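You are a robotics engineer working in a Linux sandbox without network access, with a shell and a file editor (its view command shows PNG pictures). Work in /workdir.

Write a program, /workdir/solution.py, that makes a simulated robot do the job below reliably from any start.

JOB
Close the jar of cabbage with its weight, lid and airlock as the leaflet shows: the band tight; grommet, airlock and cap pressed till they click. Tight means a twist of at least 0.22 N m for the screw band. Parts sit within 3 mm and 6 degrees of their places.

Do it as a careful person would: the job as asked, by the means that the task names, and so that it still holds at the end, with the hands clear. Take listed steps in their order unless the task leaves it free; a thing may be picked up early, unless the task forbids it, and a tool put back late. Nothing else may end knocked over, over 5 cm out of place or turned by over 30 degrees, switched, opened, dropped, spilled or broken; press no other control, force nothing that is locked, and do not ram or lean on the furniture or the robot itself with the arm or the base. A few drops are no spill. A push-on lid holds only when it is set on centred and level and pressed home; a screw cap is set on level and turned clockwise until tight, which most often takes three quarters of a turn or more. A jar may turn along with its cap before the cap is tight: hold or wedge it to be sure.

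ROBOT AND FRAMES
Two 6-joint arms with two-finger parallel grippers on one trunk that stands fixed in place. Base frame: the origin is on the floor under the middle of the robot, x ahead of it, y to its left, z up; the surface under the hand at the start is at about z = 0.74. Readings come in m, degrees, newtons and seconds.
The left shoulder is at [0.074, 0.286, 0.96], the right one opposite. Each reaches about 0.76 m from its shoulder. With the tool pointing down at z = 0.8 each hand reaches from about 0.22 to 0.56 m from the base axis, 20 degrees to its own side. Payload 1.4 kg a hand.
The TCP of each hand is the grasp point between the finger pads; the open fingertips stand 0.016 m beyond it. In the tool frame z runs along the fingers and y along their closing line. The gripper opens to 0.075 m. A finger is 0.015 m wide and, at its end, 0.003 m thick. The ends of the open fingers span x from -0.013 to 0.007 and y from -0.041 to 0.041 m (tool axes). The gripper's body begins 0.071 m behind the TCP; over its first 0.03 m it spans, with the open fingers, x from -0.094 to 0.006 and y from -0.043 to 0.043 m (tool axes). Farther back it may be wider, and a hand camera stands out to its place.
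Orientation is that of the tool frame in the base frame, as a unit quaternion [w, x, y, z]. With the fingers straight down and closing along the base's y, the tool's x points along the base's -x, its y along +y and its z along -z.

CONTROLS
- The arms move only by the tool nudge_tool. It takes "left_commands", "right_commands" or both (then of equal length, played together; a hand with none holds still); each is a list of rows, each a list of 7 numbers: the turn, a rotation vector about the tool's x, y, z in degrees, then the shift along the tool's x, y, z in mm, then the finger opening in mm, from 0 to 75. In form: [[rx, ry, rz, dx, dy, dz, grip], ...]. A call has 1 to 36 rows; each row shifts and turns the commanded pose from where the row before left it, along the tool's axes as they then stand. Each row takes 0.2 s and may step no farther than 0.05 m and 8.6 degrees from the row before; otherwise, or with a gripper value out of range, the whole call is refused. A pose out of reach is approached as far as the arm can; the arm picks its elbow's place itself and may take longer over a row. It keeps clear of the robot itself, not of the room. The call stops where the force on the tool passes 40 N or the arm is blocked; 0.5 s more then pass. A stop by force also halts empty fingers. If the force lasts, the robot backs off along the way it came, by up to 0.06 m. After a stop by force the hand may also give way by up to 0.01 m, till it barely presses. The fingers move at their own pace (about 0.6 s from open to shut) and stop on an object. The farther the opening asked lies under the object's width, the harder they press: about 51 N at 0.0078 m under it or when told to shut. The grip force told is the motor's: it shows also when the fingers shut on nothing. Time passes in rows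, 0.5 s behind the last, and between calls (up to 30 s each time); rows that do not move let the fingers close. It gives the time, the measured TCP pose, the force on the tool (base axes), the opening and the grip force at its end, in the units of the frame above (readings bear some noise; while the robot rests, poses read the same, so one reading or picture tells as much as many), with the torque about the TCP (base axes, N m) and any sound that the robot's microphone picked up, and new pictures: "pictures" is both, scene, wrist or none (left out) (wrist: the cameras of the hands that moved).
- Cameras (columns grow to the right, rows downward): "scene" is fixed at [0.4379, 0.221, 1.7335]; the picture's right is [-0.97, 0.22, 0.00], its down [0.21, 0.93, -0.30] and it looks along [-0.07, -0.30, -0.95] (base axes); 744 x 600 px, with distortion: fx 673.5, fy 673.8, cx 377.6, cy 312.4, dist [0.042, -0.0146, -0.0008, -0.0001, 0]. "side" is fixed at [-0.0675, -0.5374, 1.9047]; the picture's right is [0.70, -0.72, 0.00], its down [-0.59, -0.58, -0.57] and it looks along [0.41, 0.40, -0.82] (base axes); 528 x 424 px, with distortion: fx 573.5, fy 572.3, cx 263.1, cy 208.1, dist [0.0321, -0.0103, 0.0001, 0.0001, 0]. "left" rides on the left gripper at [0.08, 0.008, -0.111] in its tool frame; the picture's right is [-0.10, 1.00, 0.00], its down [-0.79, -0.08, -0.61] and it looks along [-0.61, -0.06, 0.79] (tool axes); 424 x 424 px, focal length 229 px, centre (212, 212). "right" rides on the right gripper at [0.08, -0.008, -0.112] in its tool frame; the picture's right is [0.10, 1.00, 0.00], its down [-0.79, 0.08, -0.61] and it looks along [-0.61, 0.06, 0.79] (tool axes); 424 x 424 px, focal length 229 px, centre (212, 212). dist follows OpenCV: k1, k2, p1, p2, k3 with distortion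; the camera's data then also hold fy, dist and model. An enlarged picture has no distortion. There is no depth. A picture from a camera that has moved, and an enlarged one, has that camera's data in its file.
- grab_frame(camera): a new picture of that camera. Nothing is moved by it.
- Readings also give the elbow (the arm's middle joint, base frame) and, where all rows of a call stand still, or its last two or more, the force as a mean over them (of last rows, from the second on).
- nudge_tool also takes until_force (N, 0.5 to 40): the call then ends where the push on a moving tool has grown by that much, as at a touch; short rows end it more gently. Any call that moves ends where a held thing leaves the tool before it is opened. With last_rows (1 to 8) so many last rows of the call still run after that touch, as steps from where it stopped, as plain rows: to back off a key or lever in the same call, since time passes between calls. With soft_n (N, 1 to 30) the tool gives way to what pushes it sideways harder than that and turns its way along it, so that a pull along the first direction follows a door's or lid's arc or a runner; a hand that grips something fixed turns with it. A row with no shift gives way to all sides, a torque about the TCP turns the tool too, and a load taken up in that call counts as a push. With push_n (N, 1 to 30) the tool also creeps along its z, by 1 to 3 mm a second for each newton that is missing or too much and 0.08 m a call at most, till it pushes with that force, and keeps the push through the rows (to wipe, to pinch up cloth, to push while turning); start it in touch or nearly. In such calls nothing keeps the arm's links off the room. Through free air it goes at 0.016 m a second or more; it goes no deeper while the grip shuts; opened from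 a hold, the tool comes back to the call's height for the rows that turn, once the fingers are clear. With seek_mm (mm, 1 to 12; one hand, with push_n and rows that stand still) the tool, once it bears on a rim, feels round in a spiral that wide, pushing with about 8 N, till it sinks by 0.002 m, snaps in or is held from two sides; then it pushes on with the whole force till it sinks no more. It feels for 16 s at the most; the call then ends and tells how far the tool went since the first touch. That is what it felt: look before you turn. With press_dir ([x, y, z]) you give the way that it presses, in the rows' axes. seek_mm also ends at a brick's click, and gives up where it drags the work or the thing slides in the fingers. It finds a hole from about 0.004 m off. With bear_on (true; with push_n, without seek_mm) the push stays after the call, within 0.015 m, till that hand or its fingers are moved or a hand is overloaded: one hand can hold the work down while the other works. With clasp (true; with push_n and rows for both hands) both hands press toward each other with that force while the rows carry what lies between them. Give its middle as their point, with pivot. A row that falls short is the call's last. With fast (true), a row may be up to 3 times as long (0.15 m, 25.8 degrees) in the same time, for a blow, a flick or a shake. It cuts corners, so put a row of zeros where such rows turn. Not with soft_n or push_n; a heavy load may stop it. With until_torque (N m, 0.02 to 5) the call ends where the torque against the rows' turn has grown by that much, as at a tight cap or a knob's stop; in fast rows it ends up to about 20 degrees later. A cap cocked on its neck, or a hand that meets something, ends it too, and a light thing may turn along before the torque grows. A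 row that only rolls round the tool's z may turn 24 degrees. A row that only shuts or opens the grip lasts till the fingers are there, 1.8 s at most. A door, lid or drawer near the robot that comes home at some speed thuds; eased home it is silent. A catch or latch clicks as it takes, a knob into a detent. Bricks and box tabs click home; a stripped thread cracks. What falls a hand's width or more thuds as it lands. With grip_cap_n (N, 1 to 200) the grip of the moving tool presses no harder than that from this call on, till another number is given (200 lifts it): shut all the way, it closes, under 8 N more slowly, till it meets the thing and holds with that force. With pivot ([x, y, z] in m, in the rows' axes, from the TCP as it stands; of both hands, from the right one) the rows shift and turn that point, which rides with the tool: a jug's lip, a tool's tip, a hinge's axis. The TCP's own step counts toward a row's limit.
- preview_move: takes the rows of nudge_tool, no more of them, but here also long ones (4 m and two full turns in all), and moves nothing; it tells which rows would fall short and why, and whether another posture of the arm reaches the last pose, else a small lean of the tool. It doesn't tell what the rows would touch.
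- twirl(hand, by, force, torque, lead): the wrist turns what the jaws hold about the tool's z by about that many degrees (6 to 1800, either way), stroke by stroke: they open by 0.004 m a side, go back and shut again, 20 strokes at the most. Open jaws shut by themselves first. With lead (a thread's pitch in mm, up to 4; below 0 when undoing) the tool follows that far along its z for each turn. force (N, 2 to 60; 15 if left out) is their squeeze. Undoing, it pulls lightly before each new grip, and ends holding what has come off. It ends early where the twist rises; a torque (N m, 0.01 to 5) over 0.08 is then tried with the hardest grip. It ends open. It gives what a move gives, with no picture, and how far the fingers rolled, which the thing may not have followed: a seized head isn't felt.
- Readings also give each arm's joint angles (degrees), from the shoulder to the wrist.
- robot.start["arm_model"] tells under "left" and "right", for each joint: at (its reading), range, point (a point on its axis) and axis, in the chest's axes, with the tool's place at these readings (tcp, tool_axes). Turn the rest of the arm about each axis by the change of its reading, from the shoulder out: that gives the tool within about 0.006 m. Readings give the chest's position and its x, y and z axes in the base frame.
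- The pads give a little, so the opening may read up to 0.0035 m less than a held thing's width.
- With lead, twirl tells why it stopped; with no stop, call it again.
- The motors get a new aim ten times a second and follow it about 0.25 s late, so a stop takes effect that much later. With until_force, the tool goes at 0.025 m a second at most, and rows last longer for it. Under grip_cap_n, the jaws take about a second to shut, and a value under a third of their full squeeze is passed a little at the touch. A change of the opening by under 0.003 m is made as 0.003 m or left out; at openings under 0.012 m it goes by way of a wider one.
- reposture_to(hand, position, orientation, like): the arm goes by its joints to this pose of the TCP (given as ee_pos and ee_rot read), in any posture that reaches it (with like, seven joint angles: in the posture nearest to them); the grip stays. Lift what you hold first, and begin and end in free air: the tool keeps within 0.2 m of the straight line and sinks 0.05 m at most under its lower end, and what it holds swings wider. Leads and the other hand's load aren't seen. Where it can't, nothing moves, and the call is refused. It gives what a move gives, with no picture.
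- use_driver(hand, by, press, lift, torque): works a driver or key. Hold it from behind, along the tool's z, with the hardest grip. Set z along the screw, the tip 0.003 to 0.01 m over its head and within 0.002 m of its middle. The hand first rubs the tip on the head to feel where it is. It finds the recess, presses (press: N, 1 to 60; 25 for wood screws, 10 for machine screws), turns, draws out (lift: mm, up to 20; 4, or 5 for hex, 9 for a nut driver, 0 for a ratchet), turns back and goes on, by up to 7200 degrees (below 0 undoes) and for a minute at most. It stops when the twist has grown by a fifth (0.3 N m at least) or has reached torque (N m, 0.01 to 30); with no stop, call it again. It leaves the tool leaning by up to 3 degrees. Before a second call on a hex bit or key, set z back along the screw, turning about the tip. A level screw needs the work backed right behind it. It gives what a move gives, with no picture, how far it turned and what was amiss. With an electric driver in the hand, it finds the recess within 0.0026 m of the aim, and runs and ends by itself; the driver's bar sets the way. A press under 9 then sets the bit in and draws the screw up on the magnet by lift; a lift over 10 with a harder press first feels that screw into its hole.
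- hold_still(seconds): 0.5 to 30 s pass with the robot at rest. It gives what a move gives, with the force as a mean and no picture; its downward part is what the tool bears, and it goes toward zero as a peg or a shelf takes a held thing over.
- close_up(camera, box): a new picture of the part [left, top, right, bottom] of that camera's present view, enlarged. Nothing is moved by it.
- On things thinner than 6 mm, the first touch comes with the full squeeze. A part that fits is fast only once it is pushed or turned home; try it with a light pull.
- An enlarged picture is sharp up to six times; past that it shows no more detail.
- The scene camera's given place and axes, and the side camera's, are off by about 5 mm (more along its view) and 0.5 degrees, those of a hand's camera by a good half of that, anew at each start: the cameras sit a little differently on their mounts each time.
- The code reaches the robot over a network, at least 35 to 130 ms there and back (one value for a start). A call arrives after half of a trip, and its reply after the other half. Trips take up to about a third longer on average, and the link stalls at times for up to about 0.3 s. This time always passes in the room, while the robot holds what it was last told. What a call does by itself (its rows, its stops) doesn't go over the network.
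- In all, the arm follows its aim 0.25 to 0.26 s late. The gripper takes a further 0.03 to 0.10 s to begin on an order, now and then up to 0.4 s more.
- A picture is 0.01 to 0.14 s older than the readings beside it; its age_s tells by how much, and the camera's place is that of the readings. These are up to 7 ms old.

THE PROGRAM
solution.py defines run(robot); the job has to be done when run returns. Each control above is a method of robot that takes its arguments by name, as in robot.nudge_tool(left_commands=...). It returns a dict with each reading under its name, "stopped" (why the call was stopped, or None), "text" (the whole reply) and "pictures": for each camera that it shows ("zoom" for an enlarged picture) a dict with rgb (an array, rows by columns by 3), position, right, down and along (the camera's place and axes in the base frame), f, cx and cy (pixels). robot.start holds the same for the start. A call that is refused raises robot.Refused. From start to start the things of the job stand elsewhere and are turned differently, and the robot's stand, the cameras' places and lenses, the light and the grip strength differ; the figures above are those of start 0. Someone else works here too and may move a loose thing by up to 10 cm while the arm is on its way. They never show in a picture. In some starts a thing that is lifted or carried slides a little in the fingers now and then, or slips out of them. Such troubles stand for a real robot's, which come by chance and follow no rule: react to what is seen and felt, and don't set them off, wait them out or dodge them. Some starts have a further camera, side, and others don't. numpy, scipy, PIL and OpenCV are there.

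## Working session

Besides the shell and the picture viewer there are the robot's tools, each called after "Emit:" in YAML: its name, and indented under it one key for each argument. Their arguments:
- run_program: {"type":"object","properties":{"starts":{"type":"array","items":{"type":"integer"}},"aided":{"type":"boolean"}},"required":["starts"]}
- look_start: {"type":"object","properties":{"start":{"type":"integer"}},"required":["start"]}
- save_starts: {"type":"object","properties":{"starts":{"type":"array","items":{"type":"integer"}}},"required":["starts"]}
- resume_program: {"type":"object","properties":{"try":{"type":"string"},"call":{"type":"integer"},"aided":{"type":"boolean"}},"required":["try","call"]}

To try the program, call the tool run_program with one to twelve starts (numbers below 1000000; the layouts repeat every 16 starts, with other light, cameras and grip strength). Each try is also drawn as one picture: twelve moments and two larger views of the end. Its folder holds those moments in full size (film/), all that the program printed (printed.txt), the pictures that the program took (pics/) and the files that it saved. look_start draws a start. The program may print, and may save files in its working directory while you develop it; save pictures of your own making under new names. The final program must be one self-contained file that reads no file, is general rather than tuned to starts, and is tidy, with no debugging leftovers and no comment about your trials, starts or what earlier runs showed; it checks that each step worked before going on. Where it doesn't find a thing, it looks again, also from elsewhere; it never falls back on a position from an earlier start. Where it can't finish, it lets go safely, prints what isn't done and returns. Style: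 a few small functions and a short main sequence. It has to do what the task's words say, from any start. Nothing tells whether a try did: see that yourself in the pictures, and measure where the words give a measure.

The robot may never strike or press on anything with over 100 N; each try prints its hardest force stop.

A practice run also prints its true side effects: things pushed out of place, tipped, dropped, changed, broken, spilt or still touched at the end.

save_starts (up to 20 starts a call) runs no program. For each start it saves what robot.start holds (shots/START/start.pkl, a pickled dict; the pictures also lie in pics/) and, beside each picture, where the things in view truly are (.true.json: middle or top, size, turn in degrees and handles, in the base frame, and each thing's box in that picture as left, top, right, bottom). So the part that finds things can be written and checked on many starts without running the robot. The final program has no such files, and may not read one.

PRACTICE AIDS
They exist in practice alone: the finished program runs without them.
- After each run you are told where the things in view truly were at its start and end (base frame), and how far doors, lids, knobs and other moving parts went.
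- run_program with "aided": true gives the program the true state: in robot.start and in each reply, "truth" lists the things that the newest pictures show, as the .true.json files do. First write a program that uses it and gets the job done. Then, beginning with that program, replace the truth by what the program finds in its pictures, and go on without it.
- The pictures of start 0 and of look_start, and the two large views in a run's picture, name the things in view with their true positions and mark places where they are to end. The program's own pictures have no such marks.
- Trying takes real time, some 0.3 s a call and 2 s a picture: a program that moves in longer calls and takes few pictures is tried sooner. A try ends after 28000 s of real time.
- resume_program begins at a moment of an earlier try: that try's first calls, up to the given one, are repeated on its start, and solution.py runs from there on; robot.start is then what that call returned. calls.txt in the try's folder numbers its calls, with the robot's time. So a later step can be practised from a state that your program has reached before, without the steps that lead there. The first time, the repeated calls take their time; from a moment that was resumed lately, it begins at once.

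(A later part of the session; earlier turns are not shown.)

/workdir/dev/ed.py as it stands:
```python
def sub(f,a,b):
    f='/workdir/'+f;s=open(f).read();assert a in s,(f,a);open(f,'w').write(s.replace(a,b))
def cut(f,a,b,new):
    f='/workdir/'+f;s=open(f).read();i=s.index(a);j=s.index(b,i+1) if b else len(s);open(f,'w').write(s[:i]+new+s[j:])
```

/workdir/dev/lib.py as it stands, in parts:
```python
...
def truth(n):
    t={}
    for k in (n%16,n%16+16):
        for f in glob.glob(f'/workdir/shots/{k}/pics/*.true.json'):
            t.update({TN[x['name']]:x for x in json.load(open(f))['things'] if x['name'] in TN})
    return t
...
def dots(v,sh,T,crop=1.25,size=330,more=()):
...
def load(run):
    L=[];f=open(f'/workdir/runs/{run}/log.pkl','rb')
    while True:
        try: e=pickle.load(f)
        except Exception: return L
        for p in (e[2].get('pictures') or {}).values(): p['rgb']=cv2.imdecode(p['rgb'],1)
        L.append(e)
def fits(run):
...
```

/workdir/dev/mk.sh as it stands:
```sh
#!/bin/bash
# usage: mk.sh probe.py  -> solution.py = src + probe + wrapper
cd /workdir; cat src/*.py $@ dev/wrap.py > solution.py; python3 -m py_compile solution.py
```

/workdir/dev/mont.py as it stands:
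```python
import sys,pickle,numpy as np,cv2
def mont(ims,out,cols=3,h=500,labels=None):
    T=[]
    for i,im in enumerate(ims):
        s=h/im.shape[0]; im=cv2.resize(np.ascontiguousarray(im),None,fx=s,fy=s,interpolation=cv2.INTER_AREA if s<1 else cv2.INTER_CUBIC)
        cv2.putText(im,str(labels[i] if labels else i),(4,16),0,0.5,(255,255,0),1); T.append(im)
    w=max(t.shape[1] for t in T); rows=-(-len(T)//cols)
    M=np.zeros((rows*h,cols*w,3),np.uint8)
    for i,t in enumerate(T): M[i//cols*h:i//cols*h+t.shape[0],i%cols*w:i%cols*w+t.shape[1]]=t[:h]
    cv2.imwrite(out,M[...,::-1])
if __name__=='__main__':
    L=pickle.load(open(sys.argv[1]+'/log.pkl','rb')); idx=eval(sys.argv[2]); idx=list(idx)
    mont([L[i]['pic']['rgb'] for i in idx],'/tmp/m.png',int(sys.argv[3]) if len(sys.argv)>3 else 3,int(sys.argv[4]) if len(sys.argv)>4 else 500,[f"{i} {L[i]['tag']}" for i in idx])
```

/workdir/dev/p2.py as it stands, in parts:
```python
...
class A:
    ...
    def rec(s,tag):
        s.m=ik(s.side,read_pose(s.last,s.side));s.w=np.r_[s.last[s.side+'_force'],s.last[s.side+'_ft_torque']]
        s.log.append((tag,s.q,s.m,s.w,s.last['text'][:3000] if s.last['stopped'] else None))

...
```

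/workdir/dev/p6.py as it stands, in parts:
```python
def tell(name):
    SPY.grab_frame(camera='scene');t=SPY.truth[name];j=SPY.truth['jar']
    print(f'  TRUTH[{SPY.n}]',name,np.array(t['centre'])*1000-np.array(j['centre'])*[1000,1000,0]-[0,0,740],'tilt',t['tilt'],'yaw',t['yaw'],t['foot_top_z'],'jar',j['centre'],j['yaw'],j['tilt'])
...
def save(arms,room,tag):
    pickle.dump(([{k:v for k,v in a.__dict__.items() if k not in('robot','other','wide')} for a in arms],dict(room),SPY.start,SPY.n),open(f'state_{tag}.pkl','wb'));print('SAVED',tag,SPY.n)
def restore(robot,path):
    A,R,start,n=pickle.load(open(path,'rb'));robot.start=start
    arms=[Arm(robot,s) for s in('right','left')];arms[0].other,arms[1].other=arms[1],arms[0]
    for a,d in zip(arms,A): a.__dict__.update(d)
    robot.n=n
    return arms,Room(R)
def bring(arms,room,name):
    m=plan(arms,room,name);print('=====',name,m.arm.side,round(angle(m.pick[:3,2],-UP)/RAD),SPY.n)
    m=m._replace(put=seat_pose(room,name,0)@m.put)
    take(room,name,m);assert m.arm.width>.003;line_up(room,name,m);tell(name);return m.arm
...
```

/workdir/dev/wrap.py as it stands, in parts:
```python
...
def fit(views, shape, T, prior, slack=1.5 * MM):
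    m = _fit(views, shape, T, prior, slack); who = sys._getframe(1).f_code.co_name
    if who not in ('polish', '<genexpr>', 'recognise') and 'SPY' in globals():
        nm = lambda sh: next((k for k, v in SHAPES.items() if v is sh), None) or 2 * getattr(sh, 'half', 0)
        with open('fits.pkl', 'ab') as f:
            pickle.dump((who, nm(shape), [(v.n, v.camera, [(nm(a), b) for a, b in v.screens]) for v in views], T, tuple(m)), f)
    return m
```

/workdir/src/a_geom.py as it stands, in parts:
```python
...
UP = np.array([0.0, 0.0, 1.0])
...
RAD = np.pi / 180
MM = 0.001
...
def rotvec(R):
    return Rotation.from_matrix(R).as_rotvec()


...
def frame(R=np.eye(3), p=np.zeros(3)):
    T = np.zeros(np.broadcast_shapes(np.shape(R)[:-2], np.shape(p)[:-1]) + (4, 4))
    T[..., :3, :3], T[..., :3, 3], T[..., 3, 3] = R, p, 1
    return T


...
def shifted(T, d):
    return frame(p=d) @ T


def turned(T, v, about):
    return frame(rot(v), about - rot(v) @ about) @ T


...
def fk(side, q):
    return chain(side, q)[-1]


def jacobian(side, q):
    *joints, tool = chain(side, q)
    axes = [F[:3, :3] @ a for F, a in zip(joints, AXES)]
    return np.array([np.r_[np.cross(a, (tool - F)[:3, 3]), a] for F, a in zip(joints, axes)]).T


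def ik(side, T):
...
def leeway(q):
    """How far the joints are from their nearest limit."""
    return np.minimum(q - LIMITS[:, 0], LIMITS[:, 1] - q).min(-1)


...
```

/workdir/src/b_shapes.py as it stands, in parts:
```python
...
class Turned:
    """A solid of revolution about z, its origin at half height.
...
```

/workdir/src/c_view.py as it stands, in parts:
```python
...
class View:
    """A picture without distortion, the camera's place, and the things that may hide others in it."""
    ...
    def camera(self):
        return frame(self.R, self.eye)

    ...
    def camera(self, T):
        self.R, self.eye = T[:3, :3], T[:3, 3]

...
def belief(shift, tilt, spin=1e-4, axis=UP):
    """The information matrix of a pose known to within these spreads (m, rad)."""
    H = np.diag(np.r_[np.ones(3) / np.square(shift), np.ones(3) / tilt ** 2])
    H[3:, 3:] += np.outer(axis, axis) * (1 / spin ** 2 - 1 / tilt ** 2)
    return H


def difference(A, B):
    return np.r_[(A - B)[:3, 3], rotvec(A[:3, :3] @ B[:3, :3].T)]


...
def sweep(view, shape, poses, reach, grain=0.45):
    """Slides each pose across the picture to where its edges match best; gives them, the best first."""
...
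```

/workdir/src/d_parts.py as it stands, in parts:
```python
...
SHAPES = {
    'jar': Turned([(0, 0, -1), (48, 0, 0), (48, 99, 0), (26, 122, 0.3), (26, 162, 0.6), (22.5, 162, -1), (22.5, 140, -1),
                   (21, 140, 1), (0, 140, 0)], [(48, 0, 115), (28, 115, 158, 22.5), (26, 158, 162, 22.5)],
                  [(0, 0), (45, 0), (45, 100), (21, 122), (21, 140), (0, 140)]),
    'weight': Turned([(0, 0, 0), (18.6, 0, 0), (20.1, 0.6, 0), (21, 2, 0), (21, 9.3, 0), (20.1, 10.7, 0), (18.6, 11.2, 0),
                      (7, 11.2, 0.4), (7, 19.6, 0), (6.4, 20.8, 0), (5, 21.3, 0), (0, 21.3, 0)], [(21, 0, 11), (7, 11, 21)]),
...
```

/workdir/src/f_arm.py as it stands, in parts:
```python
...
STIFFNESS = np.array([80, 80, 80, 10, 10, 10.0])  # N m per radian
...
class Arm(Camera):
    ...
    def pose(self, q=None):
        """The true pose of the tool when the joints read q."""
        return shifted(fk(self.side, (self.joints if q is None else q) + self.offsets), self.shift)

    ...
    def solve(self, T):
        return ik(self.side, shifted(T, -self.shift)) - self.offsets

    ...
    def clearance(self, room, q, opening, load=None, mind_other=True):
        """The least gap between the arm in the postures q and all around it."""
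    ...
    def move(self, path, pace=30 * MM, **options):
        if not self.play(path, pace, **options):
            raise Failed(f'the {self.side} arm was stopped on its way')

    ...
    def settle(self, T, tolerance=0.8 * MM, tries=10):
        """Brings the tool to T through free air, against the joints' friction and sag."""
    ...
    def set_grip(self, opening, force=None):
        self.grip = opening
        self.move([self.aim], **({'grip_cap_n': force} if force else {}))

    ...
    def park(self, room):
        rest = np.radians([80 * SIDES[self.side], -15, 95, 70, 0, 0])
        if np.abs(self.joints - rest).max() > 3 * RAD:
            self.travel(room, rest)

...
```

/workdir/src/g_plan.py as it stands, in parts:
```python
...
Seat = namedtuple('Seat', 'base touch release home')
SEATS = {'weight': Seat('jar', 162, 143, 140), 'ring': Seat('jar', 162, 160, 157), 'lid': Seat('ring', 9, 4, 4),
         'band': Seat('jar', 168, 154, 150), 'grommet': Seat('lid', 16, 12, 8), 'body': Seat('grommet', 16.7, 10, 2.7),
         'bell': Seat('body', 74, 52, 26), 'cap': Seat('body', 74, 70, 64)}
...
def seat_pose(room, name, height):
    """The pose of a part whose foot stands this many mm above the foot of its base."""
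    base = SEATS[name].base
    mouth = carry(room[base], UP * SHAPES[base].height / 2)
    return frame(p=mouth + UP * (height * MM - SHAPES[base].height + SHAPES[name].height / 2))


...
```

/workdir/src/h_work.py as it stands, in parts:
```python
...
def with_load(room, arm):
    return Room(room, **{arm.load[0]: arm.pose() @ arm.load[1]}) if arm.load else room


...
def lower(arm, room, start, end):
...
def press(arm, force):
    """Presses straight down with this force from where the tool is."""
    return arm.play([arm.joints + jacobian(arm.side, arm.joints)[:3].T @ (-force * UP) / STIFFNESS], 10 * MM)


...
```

View /tmp/m.png

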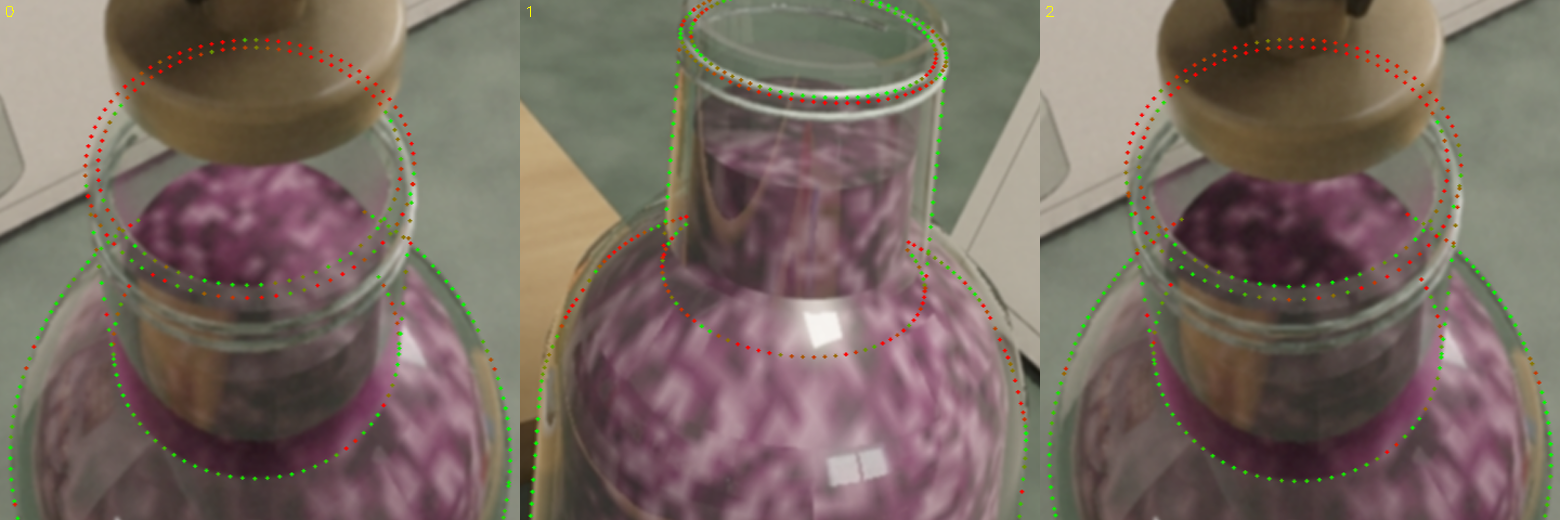

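```bash
cd /workdir; cat > dev/t10.py <<'E'
exec(open('/workdir/dev/lib.py').read())
L=load('014_start10');A,R,st,n=pickle.load(open('runs/014_start10/state_ring.pkl','rb'))
def V(i):
    v=View(L[i][2]['pictures']['zoom']);a=A[L[i][1]['camera']=='left'];q=ik(a['side'],v.camera@np.linalg.inv(a['told_mount']))
    v.camera=shifted(fk(a['side'],q+a['offsets']),a['shift'])@a['mount'];return v
J={}
for i in(144,145):
    v=V(i);sh=SHAPES['ring'];T=frame(p=R['ring'][:3,3]);m=max([fit([v],sh,S,belief(.01,.01)) for S in sweep(v,sh,[shifted(T,v.R[:,2]*d*MM) for d in(-4,0,4)],.01,.25)],key=lambda m:m.evidence);m=fit([v],sh,m.pose,belief(.01,.01),.0006)
    J[i]=m.pose@frame(p=[0,0,(81-161.5)*MM]);print(m[1:],(J[i]-R['jar'])[:3,3]/MM,rotvec(J[i][:3,:3])/RAD)
def make(x):
    return Turned([(0,0,-1),(48,0,0),(48,x[0],0),(x[1],x[0]+8,0),(x[2],x[0]+16,0),(x[3],x[0]+22,0),(x[4],x[0]+27,0),(x[6],x[5],.7),(x[6],162,.6),(x[7],162,.4),(x[7],x[9],-1),(x[8],x[9],1),(0,x[9],0)],[(48,0,115)],[(0,0),(45,0),(45,85),(38,103),(20,115),(20,135),(0,135)])
x=np.array([84,47,44,39.5,33,115,26,22.5,21,138.]);ids=(66,67,75,76,121,122,127,128);views=[V(i) for i in ids];sh=make(x)
P=[J[144 if L[i][1]['camera']=='left' else 145] for i in ids]
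def score(x,P,slack):
    sh=make(x);M=[fit([v],sh,T,belief([.001,.001,.0001 if i>120 else .001],.001),slack) for i,v,T in zip(ids,views,P)];return sum(m.share for m in M),[m.pose for m in M]
best,P=score(x,P,.002)
for st in(2,1.5,.7,.7,.3,.3):
    for k in (0,1,2,3,4,5,6,7,8,9):
        for s in(1,-1):
            y=x.copy();y[k]+=s*st*(.3 if k==6 else 1);y[1]=min(y[1],47.9);b,Q=score(y,P,.0006)
            if b>best: best,x,P=b,y,Q;break
    print(round(best/8,3),x)
print([((T-R['jar'])[:3,3]/MM).round(1) for T in P])
sh=make(x);mont([cv2.rotate(dots(v,sh,T,1.15,1000)[450:970,240:760],cv2.ROTATE_180) for v,T in [list(zip(views,P))[k] for k in(0,1,4,5)]],'/tmp/m.png',4,440)
E
python3 dev/t10.py
```

```text
(np.float64(0.8488570031914155), np.float64(2.809832186559674)) [-1.09 -0.09  7.43] [-0.02  0.04 -0.  ]
(np.float64(0.8804391675044141), np.float64(2.9179751464526857)) [-1.   -2.43  8.25] [ 0.09 -0.08 -0.  ]
0.528 [ 86.   47.   42.   39.5  33.  117.   26.   22.5  19.  140. ]
0.536 [ 86.   47.   43.5  39.5  33.  117.   26.   22.5  17.5 138.5]
0.569 [ 86.7  46.3  43.5  38.8  32.3 117.7  26.   22.5  17.5 138.5]
0.575 [ 86.7  47.   43.5  38.1  33.  117.7  26.   22.5  17.5 138.5]
0.594 [ 87.    46.7   43.5   38.1   32.7  117.4   25.91  22.2   17.8  138.5 ]
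0.599 [ 87.    47.    43.8   38.4   32.4  117.4   25.91  22.2   17.8  138.5 ]
[array([-0.6,  1. ,  6.4]), array([-0.6, -1.3,  7.5]), array([-0.1,  2.5,  6.1]), array([-0.5, -1.2,  7.4]), array([-0.7,  1.5,  6.6]), array([-0.9, -1.4,  8. ]), array([-0.4,  0.4,  6.7]), array([-0.7, -1.2,  7.7])]
```

View /tmp/m.png

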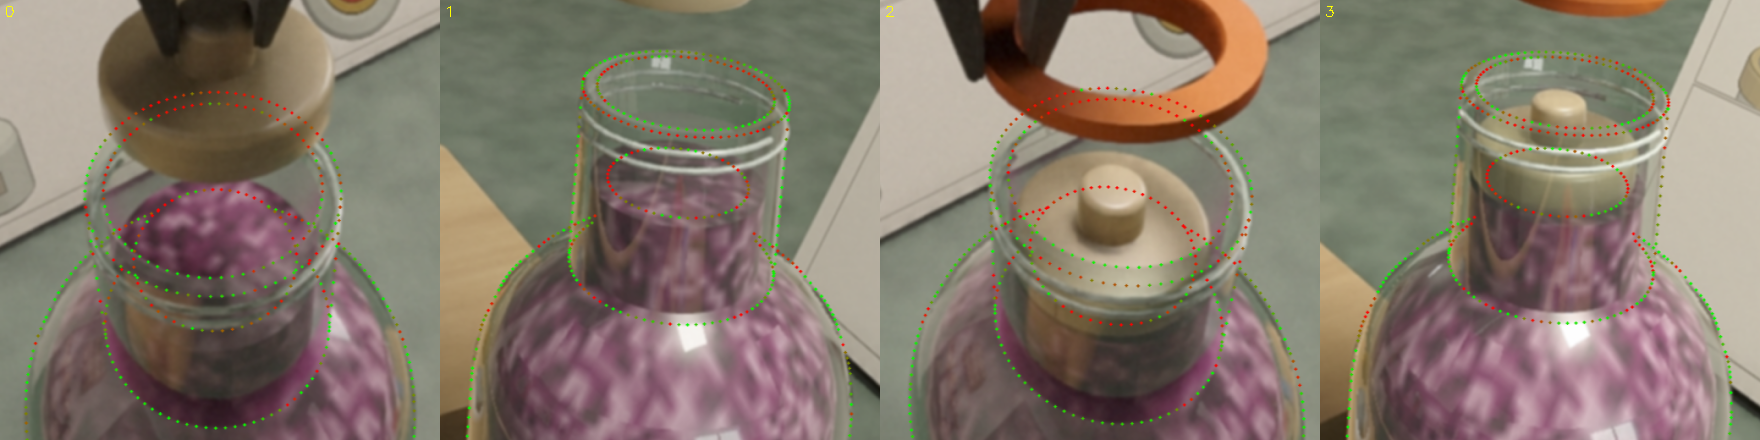

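```bash
cd /workdir
python3 - <<'E'
import sys;sys.path.insert(0,'dev')
from ed import *
cut('src/d_parts.py',"    'jar': Turned(","    'weight': Turned",'''    'jar': Turned([(0, 0, -1), (48, 0, 0), (48, 87, 0), (47, 95, 0), (43.8, 102.7, 0), (38.4, 109, 0), (32.4, 113.5, 0),
                   (26, 117.4, 0.8), (26, 162, 0.25), (22.3, 162, -1), (22.3, 137.7, -1), (21, 137.7, 0.6), (0, 137.7, 0)],
                  [(48, 0, 113), (28, 113, 158, 22.3), (26, 158, 162, 22.3)],
                  [(0, 0), (45, 0), (45, 90), (38, 106), (20.5, 117), (20.5, 137), (0, 137)]),
''')
sub('src/g_plan.py',"Seat('jar', 162, 143, 140)","Seat('jar', 162, 141, 137.7)")
sub('dev/p6.py',"    robot.n=n\n","    robot.n=n;open('first.txt','w').write(str(n))\n")
E
sed -n '1,/^def run/p' dev/p6.py | head -n -1 > dev/common.py
cat > dev/p7.py <<'E'
def ft(arm): return np.r_[arm.reply[arm.side+'_force'],arm.reply[arm.side+'_ft_torque']]
def run(robot):
    arms,room=restore(robot,'/workdir/runs/014_start10/state_lid.pkl')
    room['ring']=seat_pose(room,'ring',157);room['lid']=seat_pose(room,'lid',4);room['weight']=seat_pose(room,'weight',137.7)
    for a in arms: a.shift=a.shift-UP*.007
    name='band';s=SEATS[name];arm=bring(arms,room,name);save(arms,room,'hover');lower(arm,room,s.touch+6,152);tell(name)
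    press(arm,4);print(ft(arm));tell(name);save(arms,room,'on')
    c=seat_pose(room,name,150)[:3,3];T=arm.pose()
    for k in range(1,8):
        S=turned(T,-UP*k*12*RAD,c);S[2,3]=arm.pose()[2,3];q=arm.solve(S)
        if leeway(q)<5*RAD or arm.clearance(room,q,.06)<.0: print('limit',q/RAD);break
        arm.move([q+jacobian(arm.side,q)[:3].T@(-4*UP)/STIFFNESS]);print(k*12,difference(arm.pose(),S)/np.repeat([MM,RAD],3),ft(arm),arm.width);tell(name)
    save(arms,room,'turned')
E
dev/mk.sh dev/common.py dev/p7.py
```

```text
(no output)
```

Emit:
resume_program:
  try: "014_start10"
  call: 195
  aided: true

```text
start 10: the program ran to its end; ended at 311 s after 59 calls; force stops 0; side effects: kraut band is still touched; picture: runs/015_start10/film.png
truly, at the start (base frame, m): fermenting jar middle [0.491, 0.033, 0.821], turned 24.0 degrees; clay weight middle [0.485, 0.172, 0.768], turned -84.0 degrees; sealing ring middle [0.454, 0.286, 0.762], turned -164.0 degrees; pierced lid middle [0.393, 0.163, 0.766], turned -84.0 degrees; float bell middle [0.434, -0.144, 0.774], turned 45.0 degrees; screw band middle [0.384, 0.254, 0.768], turned -84.0 degrees; rubber grommet middle [0.394, -0.124, 0.758], turned -90.0 degrees; airlock body middle [0.493, -0.259, 0.757], turned -99.0 degrees; airlock cap middle [0.372, -0.19, 0.764], turned 33.0 degrees; airlock board middle [0.43, -0.16, 0.749], turned -90.0 degrees; lid board middle [0.434, 0.213, 0.749], turned -84.0 degrees
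truly, at the end (base frame, m): fermenting jar middle [0.491, 0.033, 0.821], turned 24.0 degrees; clay weight middle [0.491, 0.034, 0.888], turned -97.0 degrees; sealing ring middle [0.491, 0.034, 0.901], turned -178.0 degrees; pierced lid middle [0.491, 0.034, 0.909], turned -86.0 degrees; float bell middle [0.434, -0.144, 0.774], turned 45.0 degrees; screw band middle [0.491, 0.033, 0.906], turned -133.0 degrees; rubber grommet middle [0.394, -0.124, 0.758], turned -90.0 degrees; airlock body middle [0.493, -0.259, 0.757], turned -99.0 degrees; airlock cap middle [0.372, -0.19, 0.764], turned 33.0 degrees; lid board middle [0.434, 0.213, 0.749], turned -84.0 degrees; airlock leaflet middle [0.729, -0.04, 0.873], turned -86.0 degrees; airlock board middle [0.43, -0.16, 0.749], turned -90.0 degrees
```

```bash
cd /workdir; cat runs/015*/out.txt
```

```text
===== band left 20 195
band seen 0.8757320603314164 [-0.07  0.12 -0.33  0.19  0.58  0.  ]
 at [ 0.09 -0.14 -0.94  0.17  0.07 -0.08]
 width 58.5 25.7
 width 58.5
  register left jar 0.77 [-2.63  1.34 -2.93]
  register right jar 0.68 [-1.11 -1.02  0.34]
  measure band 0.79 [-1.43  0.45  1.71  0.18  0.4  -0.  ] off seat [ -4.02   3.37 195.32] tilt 0.4
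  register left jar 0.69 [0.18 0.66 0.11]
  register right jar 0.69 [-0.38 -0.42  0.26]
  measure band 0.74 [ 0.04 -0.03 -0.14 -0.01  0.19 -0.  ] off seat [  1.53   1.11 187.42] tilt 0.1
  TRUTH[235] band [  1.  -1. 186.] tilt 1 yaw -96.0 [0.915, 0.937] jar [0.491, 0.033, 0.821] 24.0 0
SAVED hover 235
   lower 174.0 [-0.13 -0.53 -0.33] [0.7, -1.2, 0.5]
   lower 171.6 [ 0.04 -0.61  0.42] [2.7, -2.2, 1.1]
   lower 169.1 [-0.98  0.41 -0.47] [-2.2, 1.4, -0.9]
   lower 166.7 [-0.67  0.5   2.18] [-1.3, 0.4, -0.6]
   lower 164.2 [ 1.53 -0.7   4.85] [3.1, -2.7, 0.8]
   lower 161.8 [ 0.06 -0.35  2.08] [2.6, -2.6, -0.4]
   lower 159.3 [-0.39  0.08  0.01] [2.2, -0.6, 0.4]
   lower 156.9 [0.49 0.69 1.02] [0.2, 0.1, 0.1]
   lower 154.4 [-0.34 -0.6   2.48] [2.0, -0.3, -0.1]
   lower 152.0 [-0.15 -0.39  4.73] [2.8, -0.7, 1.8]
  TRUTH[246] band [  0.   0. 167.] tilt 0 yaw -98.0 [0.896, 0.917] jar [0.491, 0.033, 0.821] 24.0 0
[ 1.7  -0.8   5.5  -0.08  0.07  0.  ]
  TRUTH[248] band [  0.   0. 166.] tilt 0 yaw -98.0 [0.896, 0.917] jar [0.491, 0.033, 0.821] 24.0 0
SAVED on 248
12 [ 0.3   0.92 -0.43 -0.09  0.1   0.5 ] [ 1.1  -1.5   3.8   0.06  0.03  0.03] 0.0585
  TRUTH[250] band [  0.   0. 166.] tilt 0 yaw -109.0 [0.896, 0.917] jar [0.491, 0.033, 0.821] 24.0 0
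24 [-0.23  0.31 -0.15 -0.3  -0.09  0.69] [ 0.8  -1.5   4.3  -0.05  0.18  0.06] 0.0585
  TRUTH[252] band [  0.   0. 166.] tilt 0 yaw -121.0 [0.896, 0.917] jar [0.491, 0.033, 0.821] 24.0 0
36 [-0.19  0.74 -0.18 -0.12  0.06  0.59] [-2.4   1.6   1.8  -0.06 -0.04  0.07] 0.0585
  TRUTH[254] band [  0.   0. 166.] tilt 0 yaw -133.0 [0.896, 0.917] jar [0.491, 0.033, 0.821] 24.0 0
limit [-30.93  51.61  44.07  68.7  -12.57  43.88]
SAVED turned 254
calls 254 cpu 4
```

```bash
cd /workdir; cat > dev/p7.py <<'E'
def ft(arm): return np.r_[arm.reply[arm.side+'_force'],arm.reply[arm.side+'_ft_torque']]
def run(robot):
    arms,room=restore(robot,'/workdir/runs/015_start10/state_turned.pkl');arm=arms[1];name='band'
    arm.other.park(with_load(room,arm))
    c=seat_pose(room,name,150)[:3,3];T0=arm.pose();T0[:2,3]+=(c-(T0@arm.load[1])[:3,3])[:2]
    A=np.arange(-150,151,5);q=arm.solve(np.array([turned(T0,UP*a*RAD,c) for a in A]));ok=(leeway(q)>6*RAD)&(arm.clearance(room,q,.075)>0);print(A[ok])
    lo,hi=A[ok].min()+10,A[ok].max()-10;now=0
    for stroke in range(5):
        z=arm.pose()[2,3];T0[2,3]=z
        arm.move([arm.joints]);arm.set_grip(.075)
        arm.move([arm.solve(turned(T0,UP*a*RAD,c)) for a in np.linspace(now,hi,20)]);arm.settle(turned(T0,UP*hi*RAD,c));arm.set_grip(0,25);tell(name)
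        for a in np.arange(hi-30,lo-1,-30):
            Q=[]
            for b in np.linspace(a+25,a,6):
                S=turned(T0,UP*b*RAD,c);S[2,3]=arm.pose()[2,3];q=arm.solve(S);Q.append(q+jacobian(arm.side,q)[:3].T@(-4*UP)/STIFFNESS)
            y=SPY.truth['jar']['yaw']
            arm.move(Q);now=a;print(a,difference(arm.pose(),S)/np.repeat([MM,RAD],3),ft(arm),arm.width,arm.reply['text'].count('\n'));tell(name)
            if abs(SPY.truth['jar']['yaw']-24)>10 or abs(difference(arm.pose(),S)[5])>6*RAD: save(arms,room,'tight');print(arm.reply['text']);return
        save(arms,room,f's{stroke}')
E
dev/mk.sh dev/common.py dev/p7.py
```

```text
(no output)
```

Emit:
resume_program:
  try: "015_start10"
  call: 254
  aided: true

```text
start 10: the program ran to its end; ended at 407 s after 79 calls; force stops 0; side effects: kraut band is still touched; picture: runs/016_start10/film.png
truly, at the start (base frame, m): fermenting jar middle [0.491, 0.033, 0.821], turned 24.0 degrees; clay weight middle [0.485, 0.172, 0.768], turned -84.0 degrees; sealing ring middle [0.454, 0.286, 0.762], turned -164.0 degrees; pierced lid middle [0.393, 0.163, 0.766], turned -84.0 degrees; float bell middle [0.434, -0.144, 0.774], turned 45.0 degrees; screw band middle [0.384, 0.254, 0.768], turned -84.0 degrees; rubber grommet middle [0.394, -0.124, 0.758], turned -90.0 degrees; airlock body middle [0.493, -0.259, 0.757], turned -99.0 degrees; airlock cap middle [0.372, -0.19, 0.764], turned 33.0 degrees; airlock board middle [0.43, -0.16, 0.749], turned -90.0 degrees; lid board middle [0.434, 0.213, 0.749], turned -84.0 degrees
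truly, at the end (base frame, m): fermenting jar middle [0.491, 0.033, 0.821], turned 24.0 degrees; clay weight middle [0.49, 0.034, 0.888], turned -97.0 degrees; sealing ring middle [0.491, 0.033, 0.901], turned -179.0 degrees; pierced lid middle [0.491, 0.034, 0.909], turned -86.0 degrees; float bell middle [0.434, -0.144, 0.774], turned 45.0 degrees; screw band middle [0.491, 0.033, 0.901], turned 141.0 degrees; rubber grommet middle [0.394, -0.124, 0.758], turned -90.0 degrees; airlock body middle [0.493, -0.259, 0.757], turned -99.0 degrees; airlock cap middle [0.372, -0.19, 0.764], turned 33.0 degrees; lid board middle [0.434, 0.213, 0.749], turned -84.0 degrees; airlock board middle [0.43, -0.16, 0.749], turned -90.0 degrees; airlock leaflet middle [0.729, -0.04, 0.873], turned -86.0 degrees
```

```bash
cd /workdir; cat runs/016*/out.txt | cut -c1-200; tail -3 runs/015*/calls.txt
```

```text
[-30 -25 -20 -15 -10  -5   0   5  10  15  20  25  30  35  40  45  50  55  60  65  70  75  80  85]
  TRUTH[267] band [  0.   0. 166.] tilt 0 yaw -133.0 [0.896, 0.917] jar [0.491, 0.033, 0.821] 24.0 0
45 [-1.04  0.67 -0.89  0.3   0.29  0.43] [ 3.2  -2.1   5.8   0.02  0.13  0.  ] 0.0585 19
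  TRUTH[269] band [  0.   0. 166.] tilt 0 yaw -163.0 [0.895, 0.916] jar [0.491, 0.033, 0.821] 24.0 0
15 [-0.42  1.6  -1.02  0.02  0.08  0.64] [-1.8   1.5   3.1  -0.01  0.19  0.04] 0.0585 19
  TRUTH[271] band [  0.   0. 165.] tilt 0 yaw 167.0 [0.895, 0.916] jar [0.491, 0.033, 0.821] 24.0 0
-15 [-0.41  1.21 -0.05  0.05  0.23  0.68] [-1.9   0.6   1.2  -0.12 -0.03  0.01] 0.0585 19
  TRUTH[273] band [  0.   0. 165.] tilt 0 yaw 138.0 [0.895, 0.916] jar [0.491, 0.033, 0.821] 24.0 0
SAVED s0 273
  TRUTH[280] band [  0.   0. 165.] tilt 0 yaw 138.0 [0.895, 0.916] jar [0.491, 0.033, 0.821] 24.0 0
45 [-0.11  1.13 -1.07  0.2   0.09  0.79] [ 0.9  -0.6   4.2  -0.17 -0.05  0.08] 0.0585 19
  TRUTH[282] band [  0.   0. 165.] tilt 0 yaw 109.0 [0.894, 0.915] jar [0.491, 0.033, 0.821] 24.0 0
15 [-0.32  1.26 -0.04  0.02 -0.19  0.62] [ 1.2   0.2   4.5  -0.12  0.05  0.06] 0.0585 19
  TRUTH[284] band [  0.   0. 164.] tilt 0 yaw 78.0 [0.894, 0.915] jar [0.491, 0.033, 0.821] 24.0 0
-15 [-0.43  0.96 -0.95 -0.02  0.02  0.87] [-2.    0.8   1.7  -0.13  0.02  0.06] 0.0585 19
  TRUTH[286] band [  0.   0. 164.] tilt 0 yaw 49.0 [0.894, 0.915] jar [0.491, 0.033, 0.821] 24.0 0
SAVED s1 286
  TRUTH[295] band [  0.   0. 164.] tilt 0 yaw 48.0 [0.894, 0.915] jar [0.491, 0.033, 0.821] 24.0 0
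45 [-0.06  0.96 -0.94 -0.02 -0.    0.62] [ 1.4  -0.8   5.5  -0.06  0.02  0.02] 0.0581 19
  TRUTH[297] band [  0.   0. 164.] tilt 0 yaw 19.0 [0.893, 0.914] jar [0.491, 0.033, 0.821] 24.0 0
15 [-0.35  0.67 -0.64 -0.22 -0.06  0.84] [-1.3   0.7   2.1  -0.06  0.16  0.05] 0.0581 19
  TRUTH[299] band [  0.   0. 163.] tilt 0 yaw -11.0 [0.893, 0.914] jar [0.491, 0.033, 0.821] 24.0 0
-15 [-1.2   0.39 -0.28 -0.25 -0.23  0.99] [-1.    0.9   1.8  -0.07  0.29  0.04] 0.0581 19
  TRUTH[301] band [ -1.   0. 163.] tilt 0 yaw -41.0 [0.893, 0.914] jar [0.491, 0.033, 0.821] 24.0 0
SAVED s2 301
  TRUTH[307] band [  0.   0. 163.] tilt 0 yaw -41.0 [0.893, 0.914] jar [0.491, 0.033, 0.821] 24.0 0
45 [-1.3   0.48 -1.14 -0.04 -0.11  0.62] [ 1.3  -0.4   5.6  -0.04  0.07  0.04] 0.0581 19
  TRUTH[309] band [  0.   0. 163.] tilt 0 yaw -70.0 [0.892, 0.913] jar [0.491, 0.033, 0.821] 24.0 0
15 [-0.65  1.17 -0.15 -0.09  0.01  0.95] [-0.2   1.    2.8   0.    0.16  0.1 ] 0.0581 19
  TRUTH[311] band [  0.   0. 162.] tilt 0 yaw -100.0 [0.892, 0.913] jar [0.491, 0.033, 0.821] 24.0 0
-15 [-0.99  0.61 -0.26 -0.17 -0.03  0.71] [-0.5   0.    3.3  -0.09  0.21  0.04] 0.0581 19
  TRUTH[313] band [  0.   0. 162.] tilt 0 yaw -130.0 [0.892, 0.913] jar [0.491, 0.033, 0.821] 24.0 0
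SAVED s3 313
  TRUTH[327] band [  0.   0. 162.] tilt 0 yaw -130.0 [0.892, 0.913] jar [0.491, 0.033, 0.821] 24.0 0
45 [-0.79  0.87 -1.27  0.05  0.    0.88] [ 1.   -1.    5.8  -0.1   0.09  0.03] 0.0585 19
  TRUTH[329] band [  0.   0. 162.] tilt 0 yaw -159.0 [0.891, 0.912] jar [0.491, 0.033, 0.821] 24.0 0
15 [-0.98  0.39 -0.44 -0.12 -0.1   0.86] [ 1.8   0.9   3.2  -0.13  0.21  0.03] 0.0585 19
  TRUTH[331] band [  0.   0. 161.] tilt 0 yaw 171.0 [0.891, 0.912] jar [0.491, 0.033, 0.821] 24.0 0
-15 [-1.02  0.03 -0.57 -0.17 -0.06  0.55] [-4.    2.    2.8  -0.12 -0.12  0.06] 0.0585 19
  TRUTH[333] band [  0.   0. 161.] tilt 0 yaw 141.0 [0.891, 0.912] jar [0.491, 0.033, 0.821] 24.0 0
SAVED s4 333
calls 333 cpu 1
252 309.7 s grab_frame
253 310.7 s nudge_tool
254 310.8 s grab_frame
```

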